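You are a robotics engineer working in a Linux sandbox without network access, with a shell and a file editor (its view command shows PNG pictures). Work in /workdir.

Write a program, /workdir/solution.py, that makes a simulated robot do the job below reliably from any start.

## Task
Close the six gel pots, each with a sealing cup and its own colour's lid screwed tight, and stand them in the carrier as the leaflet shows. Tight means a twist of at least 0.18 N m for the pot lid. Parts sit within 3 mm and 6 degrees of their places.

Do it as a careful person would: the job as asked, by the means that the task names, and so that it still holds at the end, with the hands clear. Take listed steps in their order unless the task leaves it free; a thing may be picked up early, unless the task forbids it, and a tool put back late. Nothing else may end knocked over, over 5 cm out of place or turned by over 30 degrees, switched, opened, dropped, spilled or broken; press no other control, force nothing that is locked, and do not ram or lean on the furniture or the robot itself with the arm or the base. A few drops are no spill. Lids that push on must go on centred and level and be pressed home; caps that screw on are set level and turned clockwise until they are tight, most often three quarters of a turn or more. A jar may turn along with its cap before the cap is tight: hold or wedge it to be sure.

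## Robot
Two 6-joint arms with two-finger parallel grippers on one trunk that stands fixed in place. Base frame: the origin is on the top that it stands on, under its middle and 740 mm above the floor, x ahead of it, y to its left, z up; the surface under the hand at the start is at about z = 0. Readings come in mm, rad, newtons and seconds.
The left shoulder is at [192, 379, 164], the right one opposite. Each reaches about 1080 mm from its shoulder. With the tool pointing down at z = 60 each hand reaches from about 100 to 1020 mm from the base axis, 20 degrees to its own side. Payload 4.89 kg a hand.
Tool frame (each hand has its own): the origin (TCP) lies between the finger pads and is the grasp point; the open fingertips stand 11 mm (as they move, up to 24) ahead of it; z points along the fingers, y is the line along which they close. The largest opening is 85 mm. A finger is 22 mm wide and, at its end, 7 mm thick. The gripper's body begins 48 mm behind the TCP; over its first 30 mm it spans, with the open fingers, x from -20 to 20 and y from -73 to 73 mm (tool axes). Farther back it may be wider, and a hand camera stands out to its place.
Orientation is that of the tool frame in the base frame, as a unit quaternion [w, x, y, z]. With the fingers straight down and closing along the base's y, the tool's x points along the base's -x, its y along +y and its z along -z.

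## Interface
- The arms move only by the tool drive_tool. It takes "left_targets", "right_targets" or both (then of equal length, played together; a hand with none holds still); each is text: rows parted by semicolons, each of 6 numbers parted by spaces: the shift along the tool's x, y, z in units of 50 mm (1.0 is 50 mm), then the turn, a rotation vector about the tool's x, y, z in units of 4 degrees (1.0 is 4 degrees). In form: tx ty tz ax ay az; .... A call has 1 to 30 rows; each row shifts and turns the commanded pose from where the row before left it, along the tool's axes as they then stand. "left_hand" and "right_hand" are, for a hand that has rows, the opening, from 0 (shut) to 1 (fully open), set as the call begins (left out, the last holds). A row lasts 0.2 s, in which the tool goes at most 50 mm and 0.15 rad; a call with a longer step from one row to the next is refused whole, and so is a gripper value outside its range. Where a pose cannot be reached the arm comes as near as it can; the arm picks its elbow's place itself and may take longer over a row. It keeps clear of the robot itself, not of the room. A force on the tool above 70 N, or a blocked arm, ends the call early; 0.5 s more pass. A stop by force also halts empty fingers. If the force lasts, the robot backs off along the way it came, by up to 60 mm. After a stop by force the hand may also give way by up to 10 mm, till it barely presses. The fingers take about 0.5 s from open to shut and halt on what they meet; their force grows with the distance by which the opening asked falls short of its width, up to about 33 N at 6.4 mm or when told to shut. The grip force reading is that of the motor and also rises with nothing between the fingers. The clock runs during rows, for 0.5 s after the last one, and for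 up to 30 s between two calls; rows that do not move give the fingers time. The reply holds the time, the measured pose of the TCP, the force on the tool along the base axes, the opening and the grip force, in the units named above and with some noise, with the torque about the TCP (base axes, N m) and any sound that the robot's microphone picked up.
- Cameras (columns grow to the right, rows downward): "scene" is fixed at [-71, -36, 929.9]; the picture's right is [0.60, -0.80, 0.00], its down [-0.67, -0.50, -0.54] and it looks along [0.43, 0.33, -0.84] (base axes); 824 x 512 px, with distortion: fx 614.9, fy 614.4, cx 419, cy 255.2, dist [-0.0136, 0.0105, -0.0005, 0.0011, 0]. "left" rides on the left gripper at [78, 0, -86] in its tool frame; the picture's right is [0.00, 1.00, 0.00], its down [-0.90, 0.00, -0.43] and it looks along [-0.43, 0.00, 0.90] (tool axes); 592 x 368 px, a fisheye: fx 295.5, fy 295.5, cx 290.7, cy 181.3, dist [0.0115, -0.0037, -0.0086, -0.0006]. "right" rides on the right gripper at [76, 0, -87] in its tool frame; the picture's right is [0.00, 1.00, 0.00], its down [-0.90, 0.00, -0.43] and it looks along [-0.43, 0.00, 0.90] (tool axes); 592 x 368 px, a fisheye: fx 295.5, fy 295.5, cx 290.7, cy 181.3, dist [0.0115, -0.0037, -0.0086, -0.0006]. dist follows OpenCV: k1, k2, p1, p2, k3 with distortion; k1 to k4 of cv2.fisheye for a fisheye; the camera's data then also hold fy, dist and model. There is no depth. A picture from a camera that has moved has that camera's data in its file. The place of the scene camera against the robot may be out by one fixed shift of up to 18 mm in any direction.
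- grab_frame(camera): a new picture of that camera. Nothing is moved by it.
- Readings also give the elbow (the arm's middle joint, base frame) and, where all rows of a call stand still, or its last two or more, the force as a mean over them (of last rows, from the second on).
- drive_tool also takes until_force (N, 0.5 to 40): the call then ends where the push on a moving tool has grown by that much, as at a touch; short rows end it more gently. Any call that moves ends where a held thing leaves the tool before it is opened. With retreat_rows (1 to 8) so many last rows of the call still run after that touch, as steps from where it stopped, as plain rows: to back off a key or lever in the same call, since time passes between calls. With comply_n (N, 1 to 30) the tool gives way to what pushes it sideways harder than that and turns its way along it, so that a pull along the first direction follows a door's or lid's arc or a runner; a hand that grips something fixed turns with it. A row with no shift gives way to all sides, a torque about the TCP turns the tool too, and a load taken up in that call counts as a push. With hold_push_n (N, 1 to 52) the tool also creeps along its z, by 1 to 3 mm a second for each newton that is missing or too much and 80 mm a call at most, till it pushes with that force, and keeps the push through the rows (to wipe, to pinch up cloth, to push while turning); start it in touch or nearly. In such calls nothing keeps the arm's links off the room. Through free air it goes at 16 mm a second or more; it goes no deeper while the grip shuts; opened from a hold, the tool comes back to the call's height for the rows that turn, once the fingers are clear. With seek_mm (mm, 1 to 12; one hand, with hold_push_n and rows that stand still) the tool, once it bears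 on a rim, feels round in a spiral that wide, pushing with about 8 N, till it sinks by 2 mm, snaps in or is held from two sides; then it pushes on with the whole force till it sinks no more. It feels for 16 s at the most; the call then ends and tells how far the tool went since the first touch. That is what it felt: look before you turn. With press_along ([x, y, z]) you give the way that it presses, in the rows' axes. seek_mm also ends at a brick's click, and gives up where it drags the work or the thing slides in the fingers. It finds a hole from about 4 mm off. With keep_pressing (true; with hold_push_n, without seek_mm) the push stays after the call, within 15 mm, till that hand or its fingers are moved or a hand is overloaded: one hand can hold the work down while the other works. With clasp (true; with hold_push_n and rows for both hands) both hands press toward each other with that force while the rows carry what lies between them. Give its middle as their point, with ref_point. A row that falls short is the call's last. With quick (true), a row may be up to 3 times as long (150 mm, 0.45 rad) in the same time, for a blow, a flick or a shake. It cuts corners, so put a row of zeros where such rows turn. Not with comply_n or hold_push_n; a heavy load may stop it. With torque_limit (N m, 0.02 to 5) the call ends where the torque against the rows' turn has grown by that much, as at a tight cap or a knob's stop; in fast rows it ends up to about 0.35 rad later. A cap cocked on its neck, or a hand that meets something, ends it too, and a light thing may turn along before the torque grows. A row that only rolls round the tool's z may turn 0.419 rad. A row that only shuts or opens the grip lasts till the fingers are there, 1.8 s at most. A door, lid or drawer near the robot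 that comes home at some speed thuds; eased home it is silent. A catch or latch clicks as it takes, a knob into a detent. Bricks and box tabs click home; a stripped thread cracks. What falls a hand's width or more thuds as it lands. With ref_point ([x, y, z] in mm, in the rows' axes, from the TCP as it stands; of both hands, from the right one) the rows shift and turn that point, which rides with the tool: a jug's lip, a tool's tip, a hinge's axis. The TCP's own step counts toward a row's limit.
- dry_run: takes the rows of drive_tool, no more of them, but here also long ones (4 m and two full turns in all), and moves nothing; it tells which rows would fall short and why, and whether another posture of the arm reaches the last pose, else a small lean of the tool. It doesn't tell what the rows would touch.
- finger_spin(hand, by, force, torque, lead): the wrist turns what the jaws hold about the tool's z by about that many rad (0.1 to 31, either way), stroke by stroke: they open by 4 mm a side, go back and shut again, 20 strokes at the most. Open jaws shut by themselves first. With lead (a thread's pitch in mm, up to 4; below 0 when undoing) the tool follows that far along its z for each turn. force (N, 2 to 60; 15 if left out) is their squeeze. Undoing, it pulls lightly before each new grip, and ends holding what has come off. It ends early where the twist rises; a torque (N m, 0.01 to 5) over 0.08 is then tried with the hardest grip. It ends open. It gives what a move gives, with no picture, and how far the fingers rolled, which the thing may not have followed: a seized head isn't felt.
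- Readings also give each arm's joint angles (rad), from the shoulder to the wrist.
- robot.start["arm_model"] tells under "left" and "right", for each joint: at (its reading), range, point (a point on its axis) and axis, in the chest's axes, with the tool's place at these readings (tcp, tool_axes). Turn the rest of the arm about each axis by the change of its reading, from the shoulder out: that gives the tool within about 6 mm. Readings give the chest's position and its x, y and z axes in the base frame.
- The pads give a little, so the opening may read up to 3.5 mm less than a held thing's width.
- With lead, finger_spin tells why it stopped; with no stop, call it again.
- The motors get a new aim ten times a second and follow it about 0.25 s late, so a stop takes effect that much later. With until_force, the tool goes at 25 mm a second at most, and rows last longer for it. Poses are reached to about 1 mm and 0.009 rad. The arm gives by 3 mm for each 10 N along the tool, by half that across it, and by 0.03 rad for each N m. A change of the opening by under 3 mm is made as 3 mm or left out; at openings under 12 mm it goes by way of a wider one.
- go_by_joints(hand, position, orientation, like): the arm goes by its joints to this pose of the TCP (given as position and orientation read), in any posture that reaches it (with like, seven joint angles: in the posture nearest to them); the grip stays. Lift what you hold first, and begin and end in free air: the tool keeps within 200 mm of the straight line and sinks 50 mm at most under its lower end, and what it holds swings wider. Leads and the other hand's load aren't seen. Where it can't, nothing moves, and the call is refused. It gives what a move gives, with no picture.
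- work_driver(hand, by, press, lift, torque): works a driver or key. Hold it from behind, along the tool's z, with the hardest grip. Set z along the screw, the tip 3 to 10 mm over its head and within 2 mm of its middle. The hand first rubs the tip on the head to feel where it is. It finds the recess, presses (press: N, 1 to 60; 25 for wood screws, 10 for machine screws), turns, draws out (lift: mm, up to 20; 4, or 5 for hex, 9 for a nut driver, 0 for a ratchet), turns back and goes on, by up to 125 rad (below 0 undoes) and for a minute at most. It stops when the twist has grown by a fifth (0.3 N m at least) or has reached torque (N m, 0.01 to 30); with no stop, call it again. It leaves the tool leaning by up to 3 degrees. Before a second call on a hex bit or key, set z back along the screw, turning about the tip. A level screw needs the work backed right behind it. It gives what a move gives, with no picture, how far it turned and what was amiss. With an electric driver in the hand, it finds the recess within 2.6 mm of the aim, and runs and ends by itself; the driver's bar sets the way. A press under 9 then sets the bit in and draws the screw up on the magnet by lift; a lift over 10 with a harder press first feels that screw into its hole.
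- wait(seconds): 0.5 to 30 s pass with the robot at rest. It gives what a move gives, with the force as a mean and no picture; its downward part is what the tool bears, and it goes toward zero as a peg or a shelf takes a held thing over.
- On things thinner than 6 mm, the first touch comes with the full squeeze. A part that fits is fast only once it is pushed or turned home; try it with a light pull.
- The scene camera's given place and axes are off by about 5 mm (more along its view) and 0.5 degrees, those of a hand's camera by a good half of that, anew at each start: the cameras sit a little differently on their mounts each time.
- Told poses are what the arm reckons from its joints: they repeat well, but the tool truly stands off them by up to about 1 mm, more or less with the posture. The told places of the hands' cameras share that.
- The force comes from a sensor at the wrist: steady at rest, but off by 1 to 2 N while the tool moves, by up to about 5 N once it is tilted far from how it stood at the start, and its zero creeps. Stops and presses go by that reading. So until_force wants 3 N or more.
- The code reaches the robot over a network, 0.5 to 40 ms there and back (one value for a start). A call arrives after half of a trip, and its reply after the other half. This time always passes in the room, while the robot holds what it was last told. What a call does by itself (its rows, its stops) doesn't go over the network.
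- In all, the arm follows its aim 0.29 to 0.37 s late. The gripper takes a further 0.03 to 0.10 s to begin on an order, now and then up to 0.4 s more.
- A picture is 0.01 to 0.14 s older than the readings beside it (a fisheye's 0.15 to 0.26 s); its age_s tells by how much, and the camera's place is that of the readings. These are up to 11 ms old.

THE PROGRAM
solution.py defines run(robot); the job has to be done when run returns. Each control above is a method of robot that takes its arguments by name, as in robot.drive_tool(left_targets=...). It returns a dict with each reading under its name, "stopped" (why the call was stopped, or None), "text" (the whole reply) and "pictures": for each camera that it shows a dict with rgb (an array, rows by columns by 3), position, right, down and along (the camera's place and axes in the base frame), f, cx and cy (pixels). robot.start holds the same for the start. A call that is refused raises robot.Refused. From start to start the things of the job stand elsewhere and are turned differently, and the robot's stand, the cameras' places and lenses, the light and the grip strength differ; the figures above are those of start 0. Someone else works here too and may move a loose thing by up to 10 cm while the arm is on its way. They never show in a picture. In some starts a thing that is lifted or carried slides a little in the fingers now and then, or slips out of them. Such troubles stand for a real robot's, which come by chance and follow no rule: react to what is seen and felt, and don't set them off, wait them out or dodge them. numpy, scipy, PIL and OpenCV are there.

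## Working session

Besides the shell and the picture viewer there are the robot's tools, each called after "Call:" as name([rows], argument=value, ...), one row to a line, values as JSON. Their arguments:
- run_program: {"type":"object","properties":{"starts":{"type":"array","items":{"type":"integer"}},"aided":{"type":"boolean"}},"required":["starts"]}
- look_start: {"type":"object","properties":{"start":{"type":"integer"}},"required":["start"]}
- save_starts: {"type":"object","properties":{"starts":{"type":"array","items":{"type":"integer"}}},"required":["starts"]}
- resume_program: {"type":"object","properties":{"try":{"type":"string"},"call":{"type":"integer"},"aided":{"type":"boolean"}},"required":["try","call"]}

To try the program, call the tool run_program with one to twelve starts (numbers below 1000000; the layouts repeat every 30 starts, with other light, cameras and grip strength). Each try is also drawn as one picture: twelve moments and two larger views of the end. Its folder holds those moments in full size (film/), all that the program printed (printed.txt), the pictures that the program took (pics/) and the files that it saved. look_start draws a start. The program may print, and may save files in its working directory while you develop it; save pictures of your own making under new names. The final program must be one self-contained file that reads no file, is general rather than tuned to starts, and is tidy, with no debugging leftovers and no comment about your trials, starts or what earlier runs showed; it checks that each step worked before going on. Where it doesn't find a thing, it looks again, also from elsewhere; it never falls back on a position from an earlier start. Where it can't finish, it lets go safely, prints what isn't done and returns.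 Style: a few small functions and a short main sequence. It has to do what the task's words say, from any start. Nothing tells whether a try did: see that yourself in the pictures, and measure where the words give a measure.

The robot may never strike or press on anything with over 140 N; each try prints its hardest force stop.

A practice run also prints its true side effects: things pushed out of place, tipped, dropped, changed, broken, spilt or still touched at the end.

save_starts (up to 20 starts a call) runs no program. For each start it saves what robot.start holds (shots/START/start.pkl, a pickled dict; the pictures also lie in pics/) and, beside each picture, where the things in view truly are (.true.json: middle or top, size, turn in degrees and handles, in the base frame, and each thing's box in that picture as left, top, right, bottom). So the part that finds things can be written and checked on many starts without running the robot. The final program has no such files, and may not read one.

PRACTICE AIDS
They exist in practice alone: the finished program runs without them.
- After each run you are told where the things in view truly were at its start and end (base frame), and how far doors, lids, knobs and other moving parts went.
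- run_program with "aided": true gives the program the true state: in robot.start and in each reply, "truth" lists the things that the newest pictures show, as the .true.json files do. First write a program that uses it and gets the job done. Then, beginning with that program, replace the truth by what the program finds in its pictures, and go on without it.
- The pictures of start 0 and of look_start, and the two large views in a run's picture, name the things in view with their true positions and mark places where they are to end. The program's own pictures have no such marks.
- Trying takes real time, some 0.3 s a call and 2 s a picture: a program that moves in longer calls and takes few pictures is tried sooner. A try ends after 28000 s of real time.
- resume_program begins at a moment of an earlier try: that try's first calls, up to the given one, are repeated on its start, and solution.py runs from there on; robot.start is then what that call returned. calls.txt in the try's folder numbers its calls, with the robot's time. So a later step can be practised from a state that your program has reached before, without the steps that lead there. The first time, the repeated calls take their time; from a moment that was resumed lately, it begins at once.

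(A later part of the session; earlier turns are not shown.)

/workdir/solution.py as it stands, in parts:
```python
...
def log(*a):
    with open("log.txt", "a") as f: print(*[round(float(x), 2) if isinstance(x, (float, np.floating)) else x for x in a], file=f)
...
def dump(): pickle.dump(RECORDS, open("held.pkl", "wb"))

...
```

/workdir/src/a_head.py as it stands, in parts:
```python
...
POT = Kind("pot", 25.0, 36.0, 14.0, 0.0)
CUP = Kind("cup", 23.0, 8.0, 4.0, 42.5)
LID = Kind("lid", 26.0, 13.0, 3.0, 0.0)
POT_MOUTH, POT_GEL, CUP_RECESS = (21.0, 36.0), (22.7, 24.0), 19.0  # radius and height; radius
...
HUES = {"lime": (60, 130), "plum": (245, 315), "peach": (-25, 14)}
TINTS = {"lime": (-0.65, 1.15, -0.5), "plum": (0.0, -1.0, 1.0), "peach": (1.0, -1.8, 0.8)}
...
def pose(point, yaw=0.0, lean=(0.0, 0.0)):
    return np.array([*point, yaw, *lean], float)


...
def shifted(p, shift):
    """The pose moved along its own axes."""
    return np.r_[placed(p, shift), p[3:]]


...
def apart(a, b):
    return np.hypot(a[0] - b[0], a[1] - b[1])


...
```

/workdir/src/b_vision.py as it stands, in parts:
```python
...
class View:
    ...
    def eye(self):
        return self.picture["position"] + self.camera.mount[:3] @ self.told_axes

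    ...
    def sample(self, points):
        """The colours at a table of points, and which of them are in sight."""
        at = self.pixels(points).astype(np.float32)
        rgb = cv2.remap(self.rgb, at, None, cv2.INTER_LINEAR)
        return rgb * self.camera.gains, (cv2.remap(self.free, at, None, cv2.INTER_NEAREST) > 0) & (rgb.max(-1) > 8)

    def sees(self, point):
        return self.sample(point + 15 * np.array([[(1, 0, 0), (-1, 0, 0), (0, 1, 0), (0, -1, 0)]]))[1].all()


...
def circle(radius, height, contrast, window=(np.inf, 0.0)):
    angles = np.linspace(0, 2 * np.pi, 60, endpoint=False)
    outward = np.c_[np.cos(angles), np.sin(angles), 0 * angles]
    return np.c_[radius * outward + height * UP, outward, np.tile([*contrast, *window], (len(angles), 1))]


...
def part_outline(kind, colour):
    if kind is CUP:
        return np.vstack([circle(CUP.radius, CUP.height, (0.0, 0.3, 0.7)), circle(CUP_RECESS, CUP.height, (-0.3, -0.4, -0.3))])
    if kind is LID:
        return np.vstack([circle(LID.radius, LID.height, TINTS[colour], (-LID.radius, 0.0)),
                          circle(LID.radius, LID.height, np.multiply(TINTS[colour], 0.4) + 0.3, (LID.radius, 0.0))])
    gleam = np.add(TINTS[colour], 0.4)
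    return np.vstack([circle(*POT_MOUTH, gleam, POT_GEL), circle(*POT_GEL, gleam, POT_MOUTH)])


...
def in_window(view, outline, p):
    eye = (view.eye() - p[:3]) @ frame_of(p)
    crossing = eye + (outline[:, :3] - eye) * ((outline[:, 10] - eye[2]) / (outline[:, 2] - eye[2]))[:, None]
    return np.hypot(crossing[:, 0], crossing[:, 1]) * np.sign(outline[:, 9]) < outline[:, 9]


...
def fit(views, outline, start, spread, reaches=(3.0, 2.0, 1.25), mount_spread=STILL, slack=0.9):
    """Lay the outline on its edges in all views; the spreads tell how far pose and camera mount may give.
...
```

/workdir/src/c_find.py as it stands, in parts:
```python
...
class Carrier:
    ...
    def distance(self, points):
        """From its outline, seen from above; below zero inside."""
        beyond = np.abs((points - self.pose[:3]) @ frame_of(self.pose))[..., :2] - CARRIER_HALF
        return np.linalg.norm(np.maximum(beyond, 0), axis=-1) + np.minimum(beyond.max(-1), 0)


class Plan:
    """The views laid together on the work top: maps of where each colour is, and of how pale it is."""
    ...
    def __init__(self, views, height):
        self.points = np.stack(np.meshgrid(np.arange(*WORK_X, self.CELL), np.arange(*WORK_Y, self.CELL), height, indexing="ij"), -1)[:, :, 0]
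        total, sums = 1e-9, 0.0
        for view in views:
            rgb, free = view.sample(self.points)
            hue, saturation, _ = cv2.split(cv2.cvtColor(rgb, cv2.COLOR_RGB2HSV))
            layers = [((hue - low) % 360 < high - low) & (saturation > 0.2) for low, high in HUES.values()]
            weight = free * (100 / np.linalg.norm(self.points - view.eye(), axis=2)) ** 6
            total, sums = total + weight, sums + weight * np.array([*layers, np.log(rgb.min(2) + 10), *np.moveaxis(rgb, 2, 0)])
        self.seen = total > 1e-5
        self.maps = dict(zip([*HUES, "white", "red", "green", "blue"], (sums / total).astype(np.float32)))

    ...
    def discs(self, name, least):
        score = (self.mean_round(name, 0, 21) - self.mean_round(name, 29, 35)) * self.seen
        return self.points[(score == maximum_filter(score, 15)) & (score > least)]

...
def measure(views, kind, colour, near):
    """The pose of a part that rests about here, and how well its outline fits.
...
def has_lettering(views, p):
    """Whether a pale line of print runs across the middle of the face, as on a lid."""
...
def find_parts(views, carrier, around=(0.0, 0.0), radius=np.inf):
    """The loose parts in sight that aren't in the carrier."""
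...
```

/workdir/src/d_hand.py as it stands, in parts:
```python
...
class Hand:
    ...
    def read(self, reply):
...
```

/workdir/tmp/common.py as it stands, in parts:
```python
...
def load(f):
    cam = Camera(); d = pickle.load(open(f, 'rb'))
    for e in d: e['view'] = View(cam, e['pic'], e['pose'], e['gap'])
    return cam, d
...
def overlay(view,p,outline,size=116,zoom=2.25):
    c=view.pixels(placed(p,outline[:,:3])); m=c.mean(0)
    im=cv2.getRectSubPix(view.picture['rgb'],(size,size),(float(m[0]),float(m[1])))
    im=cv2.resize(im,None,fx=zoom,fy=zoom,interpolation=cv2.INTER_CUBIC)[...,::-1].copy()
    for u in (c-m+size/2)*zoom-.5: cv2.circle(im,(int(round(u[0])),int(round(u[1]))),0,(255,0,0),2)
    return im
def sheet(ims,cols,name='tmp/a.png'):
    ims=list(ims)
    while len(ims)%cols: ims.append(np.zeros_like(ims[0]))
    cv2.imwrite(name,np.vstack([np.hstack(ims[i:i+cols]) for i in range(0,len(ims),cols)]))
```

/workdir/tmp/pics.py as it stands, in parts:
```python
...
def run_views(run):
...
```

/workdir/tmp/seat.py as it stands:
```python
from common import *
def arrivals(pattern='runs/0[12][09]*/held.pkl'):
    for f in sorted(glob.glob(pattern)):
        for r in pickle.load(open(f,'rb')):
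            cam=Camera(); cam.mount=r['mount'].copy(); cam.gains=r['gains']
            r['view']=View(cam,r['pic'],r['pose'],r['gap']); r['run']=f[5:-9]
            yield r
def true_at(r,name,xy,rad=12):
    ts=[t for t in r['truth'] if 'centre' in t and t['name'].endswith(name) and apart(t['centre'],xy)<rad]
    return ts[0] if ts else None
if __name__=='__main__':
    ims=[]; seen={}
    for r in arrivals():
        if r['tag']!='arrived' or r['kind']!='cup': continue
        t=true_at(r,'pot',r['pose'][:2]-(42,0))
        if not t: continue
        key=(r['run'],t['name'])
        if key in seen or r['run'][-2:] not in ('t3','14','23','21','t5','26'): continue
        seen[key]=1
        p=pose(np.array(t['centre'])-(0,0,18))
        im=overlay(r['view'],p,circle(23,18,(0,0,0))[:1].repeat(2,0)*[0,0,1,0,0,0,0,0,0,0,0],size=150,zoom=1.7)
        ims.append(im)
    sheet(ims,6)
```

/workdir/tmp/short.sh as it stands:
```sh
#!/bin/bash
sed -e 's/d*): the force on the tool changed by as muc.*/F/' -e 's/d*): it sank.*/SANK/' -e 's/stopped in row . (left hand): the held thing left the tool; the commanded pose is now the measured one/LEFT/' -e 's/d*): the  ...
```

```bash
cd /workdir && cat > tmp/seat5.py <<'E'
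from seat import *
R=[r for r in arrivals() if r['tag']=='arrived']
GREY=(-0.7,0.0,0.7)
def far(o): return o[o[:,3]>-0.1]
def up(o,h): o=o.copy(); o[:,2]+=h; o[:,10]+=h; return o
def outlines(c): return dict(hole=circle(26.2,8,(-0.5,-0.4,-0.1)),pot=far(circle(22.8,36,GREY)),cup=up(part_outline(CUP,c),29),lid=up(part_outline(LID,c),27.5))
E={}
for r in R:
    for k,(dx,dy) in enumerate(((0,0),(0,78),(0,-78))):
        xy=r['pose'][:2]-(42,0)+(dx,dy)
        if not 110<xy[1]+(100 if 't10' in r['run'] else 0)-100<300: continue
        pot,cup,lid=[true_at(r,n,xy,5) for n in('pot','cup','lid')]
        state='lid' if lid else 'cup' if cup else 'pot' if pot else 'hole'
        if k and state!='lid' or lid and lid['centre'][2]>50: continue
        y=xy[1]+(100 if 't10' in r['run'] else 0); col='peach' if y>340 else 'plum' if y<260 else 'lime'
        if not k and state!=dict(pot='hole',cup='pot',lid='cup')[r['kind']]: continue
        c=np.r_[pot['centre'][:2] if pot else xy,14.0]
        E.setdefault(state,[]).append([fit([r['view']],o,pose(c),(1.5,1.5,0,0,0,0),(3,2,1.25),slack=1.5)[1] for o in outlines(col).values()])
for k,e in E.items(): e=np.array(e); print(k,len(e),'min',e.min(0),'5%',np.percentile(e,5,0),'max',e.max(0))
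E
python tmp/seat5.py
cat > tmp/p4.py <<'E'
from pics import *
for run in ('020_start2','020_start5','020_start14','020_start24','020_start26','020_start10'):
    cam,V=run_views(run); vs=[v for k,v in V.items() if k>0][:6]
    car=Carrier(pose((369.4,200 if '10' in run else 300,24)),['plum','lime','peach'])
    for p in find_parts(vs,car):
        if p.kind is POT and p.pose[1]<200:
            pt=np.r_[p.pose[:2],18]; w=sorted((v for v in vs if v.sees(pt)),key=lambda v:np.linalg.norm(v.eye()-pt))[:3]
            q,s=measure(w,LID,p.colour,pt)
            print(run,p,p.pose,'lid',q,round(s,2),[has_lettering([v],q) for v in w],round(measure(w,POT,p.colour,pt)[1],2))
E
python tmp/p4.py
```

```text
hole 78 min [0.87 0.61 0.11 0.12] 5% [0.88 0.67 0.13 0.15] max [1.   0.97 0.37 0.3 ]
pot 121 min [0.35 0.97 0.29 0.12] 5% [0.37 1.   0.34 0.13] max [0.43 1.   0.47 0.47]
cup 63 min [0.42 0.45 0.58 0.15] 5% [0.43 0.97 0.99 0.18] max [0.5 1.  1.  0.6]
lid 37 min [0.37 0.   0.13 0.98] 5% [0.4  0.   0.14 0.98] max [0.5  0.42 0.26 1.  ]
020_start2 peach pot [447.62 -72.74  -3.31   0.    -0.1   -0.36] lid [444.45 -70.4    0.2    0.     0.     0.  ] 0.94 [np.True_, np.True_, np.False_] 0.64
020_start5 peach pot [524.95  26.37  -0.15   0.    -0.06  -0.1 ] lid [527.33  25.15   7.1    0.     0.     0.  ] 0.86 [np.False_, np.False_, np.True_] 0.59
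020_start24 plum pot [487.61 -60.73  -0.05   0.     0.     0.  ] lid [487.45 -61.97   6.47   0.     0.27  -0.  ] 1.0 [np.True_, np.True_, np.True_] 0.64
```

```bash
cd /workdir && cat > tmp/held1.py <<'E'
from seat import *
ims={}; 
for r in arrivals():
    if r['tag']!='arrived' or r['run'][-2:] not in ('t3','24','t5','t0','16'): continue
    key=(r['kind'],r['run'])
    if key in ims: continue
    K=dict(pot=POT,cup=CUP,lid=LID)[r['kind']]
    o=part_outline(K,r['colour']); exp=shifted(r['pose'],r['offset'])
    q,s=fit([r['view']],o,exp,(1.5,1.5,0,0,0,0),(3,2,1.25),slack=1.5)
    ims[key]=overlay(r['view'],q,o[in_window(r['view'],o,q)][::2],size=170,zoom=1.7)
sheet([ims[k] for k in sorted(ims)],5)
E
python tmp/held1.py
```

```text
(no output)
```

View /workdir/tmp/a.png

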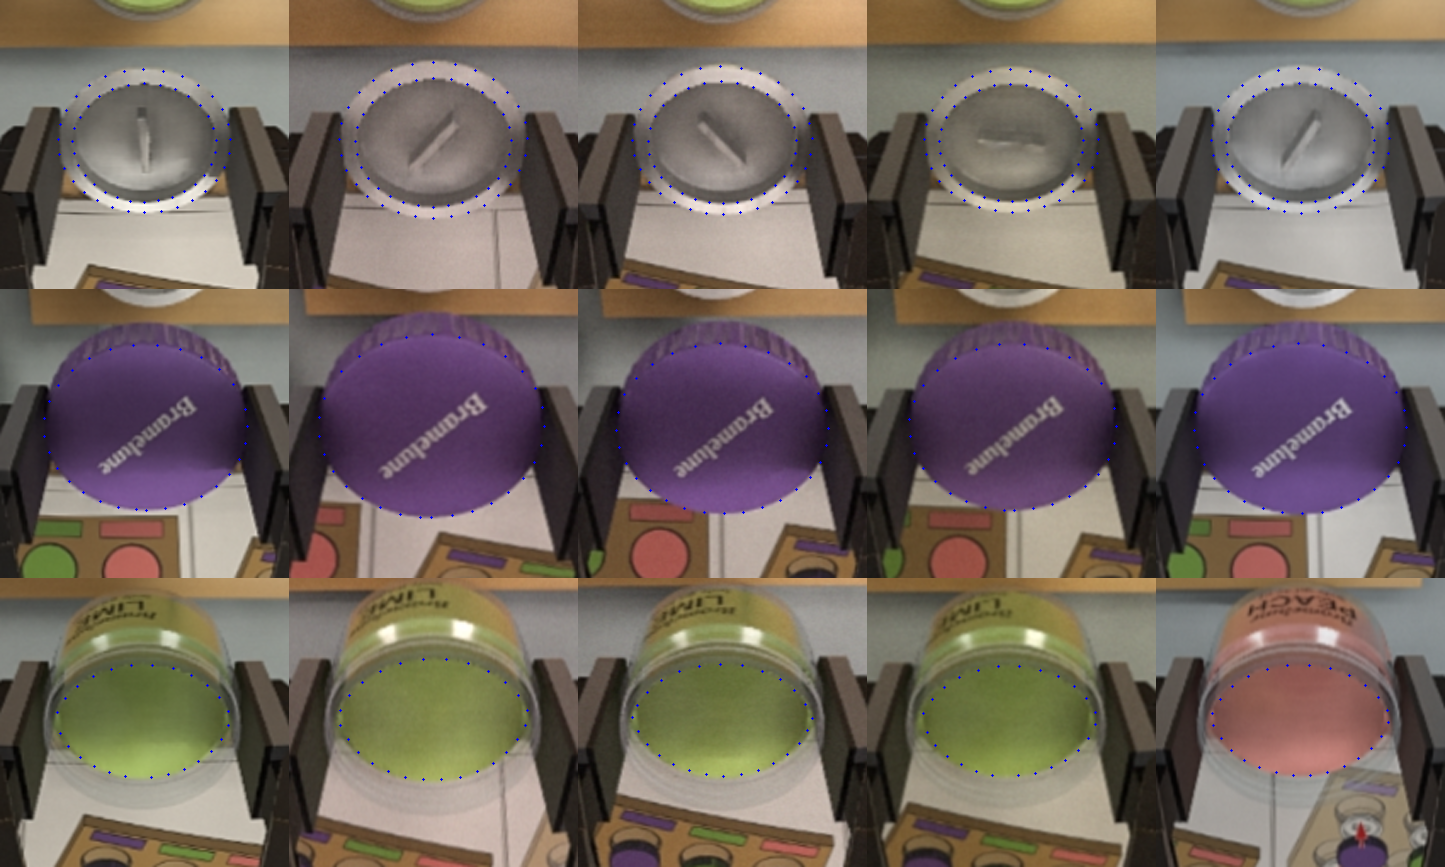

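```bash
cd /workdir && cat > tmp/leaf.py <<'E'
from pics import *
cam,V=run_views('020_start1')
# leaflet plane: foot x~537,z=0 to apex x~635,z=266
best=[]
ys=np.arange(490,80,-0.3); ss=np.arange(1,0,-0.3/283)
pts=np.array([[(537+98*s,y,266*s) for y in ys] for s in ss])
for k,v in V.items():
    f=v.sample(pts[::20,::20])[1].mean(); best.append((f/np.linalg.norm(v.eye()-(586,285,133))**0.5,k,f))
best.sort(reverse=True); print(best[:4])
rgb,_=V[best[0][1]].sample(pts); cv2.imwrite('tmp/a.png',np.clip(rgb[...,::-1]*1.15,0,255))
E
python tmp/leaf.py; ls tmp/*.png | head -40; ls start0 start0/pics
```

```text
[(np.float64(0.03850635663584546), 458, np.float64(0.6681763285024155)), (np.float64(0.03762215696832161), 269, np.float64(0.6790458937198067)), (np.float64(0.03368005129309786), 490, np.float64(0.6301328502415459)), (np.float64(0.03361393864837148), 273, np.float64(0.6790458937198067))]
tmp/a.png
tmp/b.png
tmp/m0.png
tmp/m12.png
tmp/m6.png
start0:
pics

start0/pics:
000_left.json
000_left.png
000_right.json
000_right.png
000_scene.json
000_scene.png[ WARN:0@5.798] global loadsave.cpp:1063 imwrite_ Unsupported depth image for selected encoder is fallbacked to CV_8U.
```

View /workdir/tmp/a.png

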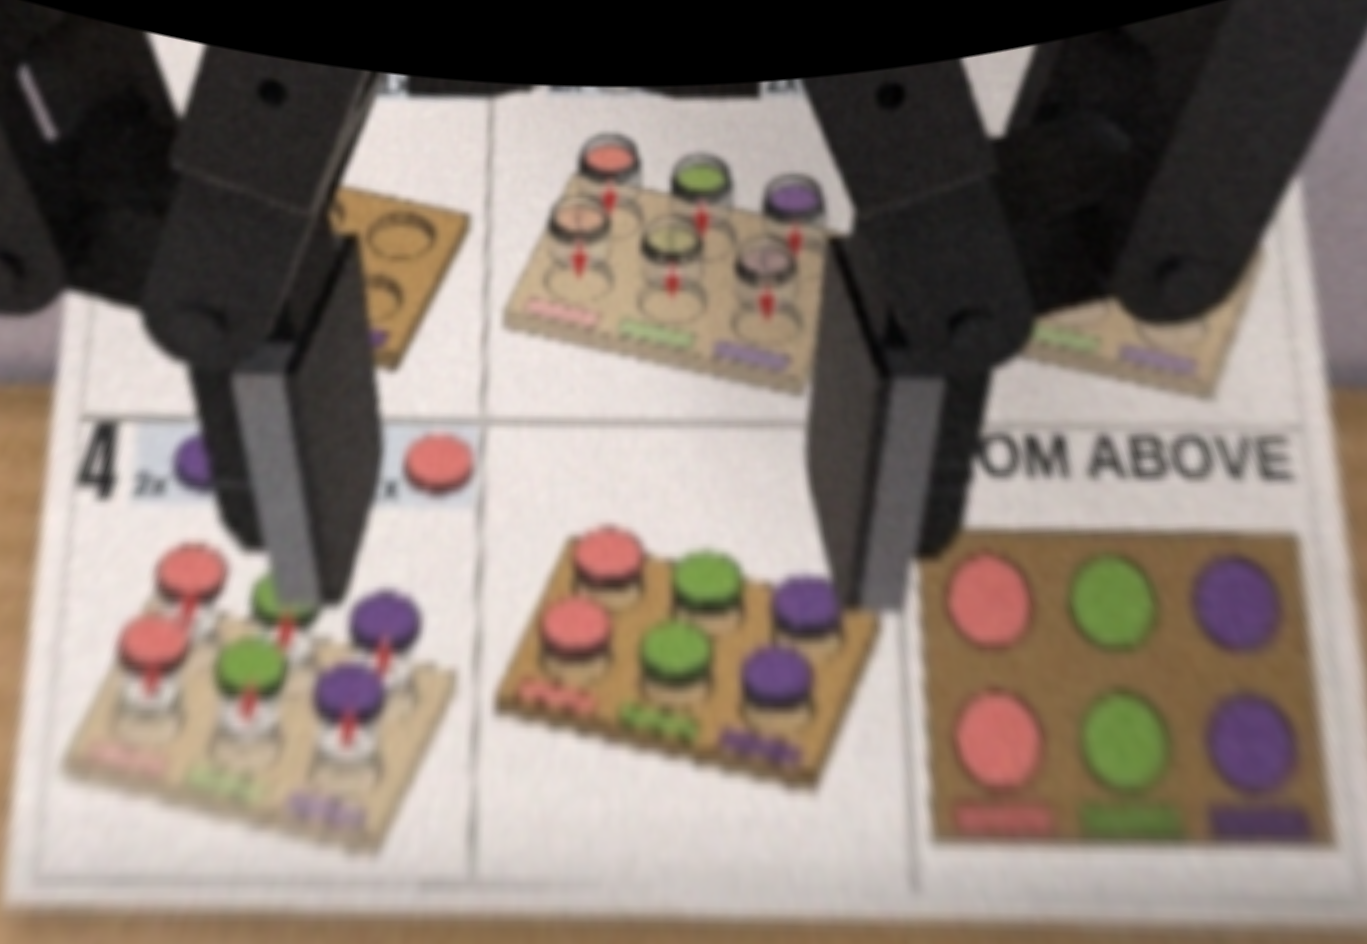

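```bash
cd /workdir && cat > tmp/seat6.py <<'E'
from seat import *
R=[r for r in arrivals() if r['tag']=='arrived']
def lid(v,c):
    T=TINTS[c]; mix=np.multiply(T,0.4)+0.3
    far=circle(26,13,T,(-26,0)); near=circle(26,13,mix,(26,0)); foot=circle(26,0,T,(-26,13))
    return np.vstack(dict(old=[far,near],sil=[far,foot],all=[far,near,foot],sil2=[circle(26,12.5,T,(-26,0)),foot])[v])
bias={};E={}
for r in R:
    if r['kind']!='lid': continue
    t=true_at(r,'cup',r['pose'][:2]-(42,0),4)
    if not t: continue
    c=np.r_[t['centre'][:2],14.0]; o=part_outline(CUP,'white'); o[:,2]+=29
    p,s=fit([r['view']],o,pose(c),(1.5,1.5,0,0,0,0),(3,2,1.25),slack=1.5); es=p[:2]-c[:2]; bias.setdefault(r['run'],[]).append(es)
    exp=shifted(r['pose'],r['offset']); th=true_at(r,'lid',exp[:2],8)
    if not th: continue
    for v in ('old','sil','all','sil2'):
      for name,sp in (('xy',(1.5,1.5,0,0,0,0)),('xyz',(1.5,1.5,1.0,0,0,0))):
        q,s=fit([r['view']],lid(v,r['colour']),exp,sp,(3,2,1.25),slack=1.5)
        E.setdefault((v,name),[]).append(np.r_[es-(q[:2]-th['centre'][:2]),q[2]-exp[2],s])
for r in R:
    if r['kind']!='pot' or r['run'] not in bias: continue
    exp=shifted(r['pose'],r['offset']); th=true_at(r,'pot',exp[:2],8); es=np.mean(bias[r['run']],0)
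    if not th: continue
    E.setdefault(('pot','none'),[]).append(np.r_[es-(exp[:2]-th['centre'][:2]),0,1])
    for v,o in (('pot',part_outline(POT,r['colour'])),('gelfar',circle(*POT_GEL,TINTS[r['colour']],POT_MOUTH))):
        q,s=fit([r['view']],o,exp,(1.5,1.5,0,0,0,0),(3,2,1.25),slack=1.5)
        E.setdefault((v,'xy'),[]).append(np.r_[es-(q[:2]-th['centre'][:2]),0,s])
for k,e in E.items(): e=np.array(e); print(k,len(e),e.mean(0),e.std(0),np.abs(e[:,:3]).max(0),np.sort(e[:,3])[:3])
E
python tmp/seat6.py
```

```text
('old', 'xy') 41 [ 0.54 -0.07  0.    0.95] [0.47 0.46 0.   0.06] [1.4  1.12 0.  ] [0.68 0.82 0.86]
('old', 'xyz') 41 [ 0.8  -0.09  0.33  0.95] [0.65 0.47 0.56 0.05] [3.89 1.12 3.12] [0.78 0.81 0.84]
('sil', 'xy') 41 [0.36 0.01 0.   1.  ] [0.45 0.45 0.   0.  ] [1.15 1.01 0.  ] [0.98 1.   1.  ]
('sil', 'xyz') 41 [ 0.29  0.01 -0.12  1.  ] [0.37 0.45 0.29 0.  ] [1.01 1.04 0.94] [0.98 1.   1.  ]
('all', 'xy') 41 [ 0.44 -0.02  0.    0.97] [0.45 0.45 0.   0.03] [1.25 0.93 0.  ] [0.84 0.9  0.92]
('all', 'xyz') 41 [ 0.45 -0.02  0.02  0.97] [0.38 0.45 0.29 0.03] [1.19 0.97 1.04] [0.84 0.9  0.92]
('sil2', 'xy') 41 [0.21 0.01 0.   1.  ] [0.43 0.45 0.   0.01] [0.98 1.02 0.  ] [0.93 0.95 1.  ]
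('sil2', 'xyz') 41 [0.58 0.01 0.63 1.  ] [0.37 0.45 0.3  0.  ] [1.26 1.01 1.69] [0.98 1.   1.  ]
('pot', 'none') 66 [ 0.12 -0.17  0.    1.  ] [0.63 0.6  0.   0.  ] [1.35 1.41 0.  ] [1. 1. 1.]
('pot', 'xy') 66 [ 0.06 -0.18  0.    0.73] [0.56 0.53 0.   0.12] [1.52 1.44 0.  ] [0.46 0.46 0.49]
('gelfar', 'xy') 66 [-0.59  0.01  0.    0.74] [0.5  0.34 0.   0.01] [1.58 0.73 0.  ] [0.7  0.7  0.73]
```

```bash
cd /workdir && python - <<'E'
s=open('src/b_vision.py').read()
old=s[s.index("        return np.vstack([circle(LID.radius, LID.height, TINTS"):s.index("    gleam =")]
s=s.replace(old,"""        return np.vstack([circle(LID.radius, height, TINTS[colour], (-LID.radius, LID.height - height)) for height in (0.0, LID.height)])
""")
open('src/b_vision.py','w').write(s)
s=open('src/c_find.py').read()
s=s.replace("""            weight = free * (100 / np.linalg.norm(self.points - view.eye(), axis=2)) ** 6
""","""            glare = rgb.min(2) > 190
            weight = free * np.where(glare, 0.1, 1.0) * (100 / np.linalg.norm(self.points - view.eye(), axis=2)) ** 6
""")
open('src/c_find.py','w').write(s)
E
cat > tmp/p5.py <<'E'
from pics import *
from multiprocessing import Pool
def one(run):
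    cam,V=run_views(run); ks=[k for k in V if k>0]; y0=200 if 't10' in run else 300
    car=Carrier(pose((369.4,y0,24)),['plum','lime','peach'])
    sets=[('survey',ks[:6])]+[('close',(a,b)) for a,b in zip(ks[12:],ks[13:]) if all(135<V[k].pose[2]<160 for k in(a,b)) and b-a<4][:9]
    out=[]
    for tag,kk in sets:
        vs=[V[k] for k in kk]; plan=Plan(vs,18.0)
        look=vs[0].pose[:2]/2+vs[1].pose[:2]/2
        for c in HUES:
            for pt in plan.discs(c,0.47):
                if car.distance(pt)<0 or tag=='close' and apart(pt,look)>130: continue
                w=sorted((v for v in vs if v.sees(pt)),key=lambda v:np.linalg.norm(v.eye()-pt))[:3]
                if not w: continue
                (q,a),(p,b)=measure(w,LID,c,pt),measure(w,POT,c,pt)
                true='junk' if pt[1]<-260 or (pt[0]>545 and y0-200<pt[1]<y0+215) or pt[0]>640 else 'pot' if pt[1]>y0+20 else 'lid'
                out.append((run,tag,true,c,pt[:2],a,b,has_lettering(w,q),sum(has_lettering([v],q) for v in w)/len(w),q,p))
    return out
if __name__=='__main__':
    runs=[d[5:] for d in sorted(glob.glob('runs/019*')+glob.glob('runs/020*'))]
    O=sum(Pool(2).map(one,runs),[]); pickle.dump(O,open('tmp/id.pkl','wb'))
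    for tag in('survey','close'):
        for true in('lid','pot','junk'):
            o=[x for x in O if x[1]==tag and x[2]==true]
            if not o: continue
            a=np.array([x[5] for x in o]);b=np.array([x[6] for x in o])
            print(tag,true,len(o),'lidshare',np.percentile(a,[0,5,50,95,100]),'potshare',np.percentile(b,[0,5,50,95,100]),'diff',np.percentile(a-b,[0,5,95,100]),'letter',sum(x[7] for x in o))
E
time python tmp/p5.py
```

```text
survey lid 90 lidshare [0.41 0.43 0.98 1.   1.  ] potshare [0.26 0.29 0.62 0.71 0.8 ] diff [-0.03  0.13  0.47  0.53] letter 74
survey pot 78 lidshare [0.43 0.56 0.71 0.95 1.  ] potshare [0.78 0.83 0.93 0.98 1.  ] diff [-0.46 -0.41  0.    0.18] letter 0
survey junk 14 lidshare [0.12 0.12 0.15 0.41 0.42] potshare [0.2  0.21 0.27 0.42 0.46] diff [-0.25 -0.22  0.06  0.08] letter 0
close lid 10 lidshare [0.87 0.88 0.93 0.99 1.  ] potshare [0.5  0.5  0.61 0.88 1.  ] diff [0.   0.1  0.4  0.43] letter 10
close pot 153 lidshare [0.28 0.53 0.65 0.78 0.88] potshare [0.6  0.68 0.92 0.98 1.  ] diff [-0.44 -0.39 -0.03  0.2 ] letter 2
close junk 3 lidshare [0.23 0.24 0.28 0.29 0.29] potshare [0.24 0.24 0.29 0.46 0.48] diff [-0.19 -0.17 -0.01 -0.01] letter 0
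real	1m29.490s
user	2m13.955s
sys	0m4.701s
```

```bash
cd /workdir && python - <<'E'
import pickle,numpy as np
np.set_printoptions(precision=2,suppress=True,linewidth=200)
O=pickle.load(open('tmp/id.pkl','rb'))
for x in O:
    run,tag,true,c,pt,a,b,l,lf,q,p=x
    if true=='lid' and (not l or a<0.85 or a-b<0.15) or true=='pot' and (l or a-b>0.03 or b<0.66): print(run[4:],tag,true,c,pt,'%.2f %.2f'%(a,b),l,'%.1f'%lf,q[[2,4,5]],p[[2,4,5]])
E
```

```text
start0 survey lid peach [ 290. -202.] 0.41 0.29 False 0.0 [7.94 0.   0.  ] [-0.02  0.    0.  ]
start0 close lid peach [372. -22.] 1.00 1.00 True 1.0 [7.98 0.   0.  ] [29.78 -0.03 -0.24]
start1 survey lid peach [ 292. -202.] 0.41 0.44 False 0.0 [7.96 0.   0.  ] [ 6.95 -0.21  0.27]
start10 survey pot peach [532. 474.] 0.86 0.80 False 0.0 [10.37  0.    0.  ] [6.25 0.   0.  ]
start14 survey pot plum [536. 584.] 0.95 0.86 False 0.0 [8.75 0.   0.  ] [0.02 0.   0.  ]
start14 survey lid peach [ 256. -126.] 1.00 0.47 False 0.7 [5.27 0.   0.  ] [1.03 0.   0.  ]
start14 survey lid peach [ 292. -200.] 0.42 0.29 False 0.0 [-0.06  0.    0.  ] [-0.02  0.    0.  ]
start16 survey lid peach [ 294. -200.] 0.42 0.28 False 0.0 [7.9 0.  0. ] [-0.02  0.    0.  ]
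start2 survey lid peach [ 290. -204.] 0.45 0.30 False 0.0 [-0.01  0.    0.  ] [-0.02  0.    0.  ]
start21 survey lid peach [ 290. -202.] 0.46 0.32 False 0.0 [-0.02  0.    0.  ] [-0.02  0.    0.  ]
start21 close pot peach [376. 554.] 0.70 0.67 False 0.0 [ 8.79  0.4  -0.09] [7.97 0.   0.  ]
start23 survey lid peach [ 292. -200.] 0.43 0.32 False 0.0 [-0.  0.  0.] [-0.02  0.    0.  ]
start23 close pot plum [376. 642.] 0.81 0.61 False 0.0 [10.76  0.11 -0.15] [4.54 0.   0.  ]
start24 survey lid peach [ 292. -200.] 0.44 0.29 False 0.0 [0. 0. 0.] [-0.03  0.    0.  ]
start24 close pot peach [378. 554.] 0.64 0.62 False 0.5 [ 4.05  0.23 -0.06] [9.57 0.   0.  ]
start24 close pot peach [376. 554.] 0.63 0.71 True 1.0 [ 8.04  0.35 -0.2 ] [8.03 0.   0.  ]
start24 close pot peach [376. 554.] 0.44 0.72 True 1.0 [0.02 0.   0.  ] [7.99 0.   0.  ]
start26 survey lid peach [ 294. -202.] 0.43 0.26 False 0.0 [-0.08  0.    0.  ] [7.99 0.   0.  ]
start3 survey lid peach [ 292. -200.] 0.45 0.26 False 0.0 [7.97 0.   0.  ] [-0.01  0.    0.  ]
start3 survey lid peach [450.  50.] 0.98 0.50 False 0.7 [8.08 0.   0.  ] [-0.02  0.    0.  ]
start3 close pot plum [322. 570.] 0.53 0.60 False 0.5 [11.34 -0.39  0.31] [1.63 0.   0.  ]
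start5 survey lid peach [ 292. -202.] 0.42 0.31 False 0.0 [7.94 0.   0.  ] [-0.02  0.    0.  ]
start5 survey lid peach [526.  26.] 0.93 0.70 False 0.7 [7.87 0.   0.  ] [-0.15 -0.06 -0.1 ]
start9 survey lid peach [ 290. -202.] 0.45 0.30 False 0.0 [-0.01  0.    0.  ] [7.99 0.   0.  ]
start9 survey lid peach [448.  50.] 0.99 0.59 False 0.7 [8.17 0.   0.  ] [1.8  0.03 0.23]
start9 survey pot peach [534. 556.] 0.96 0.78 False 0.0 [8.59 0.   0.  ] [-0.1  0.   0. ]
```

```bash
cd /workdir && for r in 013 014 015; do echo "== $r"; cut -c1-210 runs/${r}_start0/printed.txt | tail -22; done; sed -n '/^def run/,$p' runs/015_start0/solution.py | head -50
```

```text
== 013
  twist [341.7 298.3  77.4] gap 25.6 F [ 1.3 -4.9 32.3] Tz 0.24 
   >> top 28 pot [340.0, 301.0] -128.0 rel -73.0
press gap 36 [339.5 299.8  75.5] gap 40.5 F [-13.1   1.1  47.5] Tz 0.0 
   >> undone pot [340.0, 300.0] -127.0 rel -45.0
press gap 35 [339.1 300.2  76.9] gap 32.9 F [-6.6  0.6 34.4] Tz 0.02 
  twist [339.4 300.7  76.7] gap 32.9 F [-7.6  2.3 35.6] Tz 0.03 
  twist [339.6 300.8  76.7] gap 32.9 F [-6.4  3.3 35.9] Tz 0.11 
  twist [340.6 300.4  76.6] gap 33.2 F [-2.7  0.6 34. ] Tz 0.28 
  twist [341.7 299.8  76.5] gap 33.6 F [ 0.2 -1.1 32.4] Tz 0.26 
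  twist [341.2 299.7  75.5] gap 36.5 F [-0.1 -1.  29.7] Tz 0.01 
   >> top 35 pot [341.0, 301.0] -132.0 rel -74.0
press gap 36 [339.6 300.   75.6] gap 40.9 F [-11.7   0.   37.6] Tz 0.05 
   >> undone pot [341.0, 301.0] -131.0 rel -46.0
side grip [339.7 300.4  68.4] gap 52.1 F [-5.8  0.3 24.4] Tz -0.01 
  twist [339.7 300.5  68.3] gap 52.1 F [-4.8  3.1 24. ] Tz 0.04 
  twist [339.9 300.7  68. ] gap 52.1 F [-4.5  2.5 23.9] Tz 0.14 
  twist [340.4 301.1  68.2] gap 52.1 F [-3.8  3.  23.9] Tz 0.3 
  twist [340.7 300.8  68.2] gap 52.1 F [-1.9  4.1 23. ] Tz 0.29 
   >> side pot [342.0, 300.0] -149.0 rel -75.0
  wedge [341.1 302.5  68.1] gap 52.1 F [-6.4  0.8 25.3] Tz 0.35 
   >> wedge pot [342.0, 301.0] -161.0 rel -75.0
   >> end pot [340.0, 299.0] -162.0 rel -75.0
== 014
undo [-0.11, -0.19, -0.21, -0.13, -0.16, -0.1, -0.12, -0.17, -0.14, -0.19] [-2.6  0.  22.7] (-153.0, -74.0)
conv [-0.3 -0.4 -0.4] 0.3 | [0.4 0.6 0.9] 0.4 | [-0.3 -0.3 -0.2] 0.3 | [-0.2 -0.4 -0.2] 0.5
conv [-0.6 -0.5 -0.6] 0.5 | [0.3 0.3 0.5] 0.3 | [0.2 0.3 0.5] 0.3 | [-0.5 -0.4 -0.8] 0.3
conv [0.3 0.2 0.5] 0.2 | [ 0.4 -0.2 -0.2] 0.4 | [-0.6 -0.8 -0.2] 0.3 | [-0.3  1.   0.9] 0.5
conv [-0.3 -0.1 -0.8] 0.4 | [ 0.5 -0.8  0.4] 0.3 | [ 0.   0.  -0.1] 0.3 | [-0.1  0.1 -0.1] 0.5
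[198, 484] r=152  -40i:24 -40o:None +0i:24 +0o:None +40i:36 +40o:None
[202, 441] r=144  -40i:36 -40o:None +0i:24 +0o:None +40i:36 +40o:None
[206, 456] r=150  -40i:24 -40o:None +0i:24 +0o:None +40i:36 +40o:None
[212, 560] r=207  -40i:12 -40o:None +0i:12 +0o:None +40i:12 +40o:None
[230, 398] r=171  -40i:24 -40o:None +0i:24 +0o:None +40i:36 +40o:None
[242, 445] r=184  -40i:24 -40o:None +0i:12 +0o:None +40i:24 +40o:None
[298, 465] r=242  -40i:12 -40o:None +0i:12 +0o:None +40i:12 +40o:12
[298, 531] r=263  -40i:0 -40o:None +0i:0 +0o:None +40i:0 +40o:0
[225, 591] r=238  -40i:12 -40o:None +0i:12 +0o:None +40i:12 +40o:12
[208, 635] r=261  -40i:0 -40o:None +0i:0 +0o:None +40i:0 +40o:0
[256, 525] r=222  -40i:12 -40o:None +0i:12 +0o:None +40i:12 +40o:None
[337, 375, 62] [1, 1, 1, 1, 1, 1, 1, 1, 1, 1, 1, 1]
[337, 375, 45] [1, 1, 1, 1, 1, 1, 1, 1, 1, 1, 1, 1]
[412, 375, 62] [1, 1, 1, 1, 1, 1, 1, 1, 1, 1, 1, 1]
[320, 390, 62] [1, 1, 1, 1, 1, 1, 1, 1, 1, 1, 1, 1]
[300, 400, 62] [0, 1, 1, 1, 1, 1, 1, 1, 1, 1, 1, 1]
== 015
zero -0.1 0.0 0.2 | -0.1 0.0 0.1 | -0.1 0.0 0.1 | -0.1 0.0 0.2 | -0.1 0.0 0.1 | -0.1 0.0 0.1
0.1y 0.0 -0.1 0.0 | 0.0 -0.2 0.0 | -0.1 -0.3 0.0 | 0.0 -0.4 0.0 | 0.0 -0.5 0.1 | 0.0 -0.6 0.0
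0.3y 0.0 0.7 -0.2 | 0.0 0.4 -0.2 | 0.0 0.1 -0.2 | -0.5 0.8 -0.1 | 0.6 0.9 0.0 | 0.5 0.5 -0.1
0.6y -0.8 0.3 0.1 | -0.7 -0.3 0.1 | -0.7 0.5 -0.2 | -0.7 -0.1 -0.2 | -0.4 0.6 -0.2 | -0.4 0.0 -0.2
0.3z 0.0 0.0 0.3 | 0.0 0.0 0.6 | 0.0 0.0 0.9 | 0.1 0.1 0.1 | 0.1 0.1 0.5 | 0.1 0.1 0.8
1z -0.2 0.1 -0.1 | -0.2 -0.1 -0.1 | 0.0 0.1 0.1 | -0.1 0.1 -0.2 | -0.3 0.0 -0.2 | -0.1 0.0 -0.4
3z 0.1 0.0 0.1 | 0.1 0.1 -0.2 | 0.0 -0.1 -0.2 | 0.3 -0.2 0.0 | 0.0 0.0 -0.4 | 0.1 0.0 0.2
1z uf 0.0 0.1 -0.1 | -0.2 0.0 -0.2 | 0.0 -0.1 -0.1 | -0.1 0.0 -0.3 | -0.2 -0.3 -0.4 | -0.1 -0.2 -0.2
4z uf -0.2 -0.2 -0.1 | -0.3 0.0 -0.1 | 0.0 0.0 -0.1 | 0.0 0.0 0.4 | 0.2 -0.1 0.1 | -0.2 0.0 0.2
0.3y uf -0.5 0.3 -0.1 | -0.5 0.0 0.0 | -0.5 -0.3 -0.1 | 0.3 0.2 -0.2 | 0.2 -0.1 -0.2 | -0.3 0.3 -0.1
-10z 0.5 0.3 -0.1 | 0.1 0.0 0.0 | 0.1 0.1 0.0 | 0.0 0.1 0.1 | 0.2 0.0 0.3 | 0.1 0.1 0.2
grip ['[374.4 307.7 154. ]', '[374.4 307.7 154. ]', '[374.4 307.7 154. ]', '[374.4 307.7 154. ]']
def run(robot):
    L = Hand(robot, 'left')
    L.move(pose([375, 300, 200])); L.move(pose([375, 300, 150]))
    def seq(tag, d, n=6, **kw):
        p0 = L.point.copy(); out = []
        for k in range(1, n+1):
            L.drive([np.r_[d, 0, 0, 0]] + ([] if kw else [STILL]), **kw)
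            out.append(' '.join('%.1f' % v for v in L.point - p0 - k*FINGERS_DOWN@np.array(d)))
        print(tag, ' | '.join(out))
    seq('zero', [0,0,0]); seq('0.1y', [0,.1,0]); seq('0.3y', [0,.3,0]); seq('0.6y', [0,.6,0]); seq('0.3z', [0,0,.3]); seq('1z', [0,0,1]); seq('3z', [0,0,3])
    seq('1z uf', [0,0,1], until_force=6); seq('4z uf', [0,0,4], until_force=6); seq('0.3y uf', [0,.3,0], until_force=6); seq('-10z', [0,0,-10])
    out=[]
    for k in range(4):
        L.drive([STILL]*3, 85-10*k); out.append(str(L.point))
    print('grip', out)
```

```bash
cd /workdir && tmp/short.sh runs/020_start21/log.txt | grep -B2 -A4 missed | cut -c1-140; echo; python - <<'E'
import glob,re,numpy as np
num=lambda s:[float(x) for x in re.findall(r'-?\d+\.?\d*',s)]
for f in sorted(glob.glob('runs/020_*/log.txt')):
    for l in open(f):
        m=re.match(r'grasp (\w+ \w+) (\[.*?\]) (\[.*?\]) att (\[.*?\]) ([\d.]+) ?(.*)',l)
        if not m: continue
        p,tl,att=num(m[2]),num(m[3]),num(m[4]); t=re.search(r'(\[.*?\])(t\d+)?',m[6])
        tt=int(t[2][1:]) if t and t[2] else 0; est=np.hypot(*tl)
        if t and (abs(est-tt)>3 or float(m[5])<0.8) or np.hypot(*att[1:])>20: print(f[9:-8],m[1],p,tl,'att',att,m[5],m[6])
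E
grep -h "set down" runs/020_*/log.txt | awk '{print}' | python -c "
import sys,re
for l in sys.stdin:
    v=[float(x) for x in re.findall(r'-?\d+\.?\d*',l)]
    if abs(v[4])>2: print(l.strip())"
```

```text
 !stop LEFT [333.5 300.4 87.4] 35.2
grasp white cup [223.7 462.9 8.5] [0. 0.] att [14.7 -3.6 13.5] 1.0 cup[225. 463. 12.]
 missed [0.5 0.5 1.8] 57.2 
grasp white cup [223.6 462.8 8.2] [0. 0.] att [-15.4 6.6 24.1] 1.0 cup[225. 463. 12.]
 set down white cup [367.8 480. ] [-0.6 -0.3 -0.1] 45.2
grasp white cup [367.1 479.4 7.2] [0. 0.] att [-30. 0. 0.] 1.0 cup[368. 479. 12.]
 seat plum pot in the far row [410.8 222.5] -hole [-2.9 0.6] shares 1.0 0.45 pot[416. 222. 32.]

start16 white cup [205.3, 441.0, 8.5] [0.0, 0.0] att [-6.7, 2.9, 24.8] 1.0 cup[204. 441.  12.]
start21 white cup [223.6, 462.8, 8.2] [0.0, 0.0] att [-15.4, 6.6, 24.1] 1.0 cup[225. 463.  12.]
start26 white cup [214.1, 486.5, 8.0] [0.0, 0.0] att [-6.7, 2.9, 24.8] 1.0 cup[213. 487.  12.]
start5 white cup [197.6, 482.6, 7.0] [-0.5, -22.2] att [-5.5, 2.4, 24.9] 1.0 cup[196. 484.  11.]t22
set down white cup [340.7 479.8] [0.5 0.1 3.8] 45.4
set down peach pot [459.3 555. ] [ 0.  -0.2 44.8] 0.0
```

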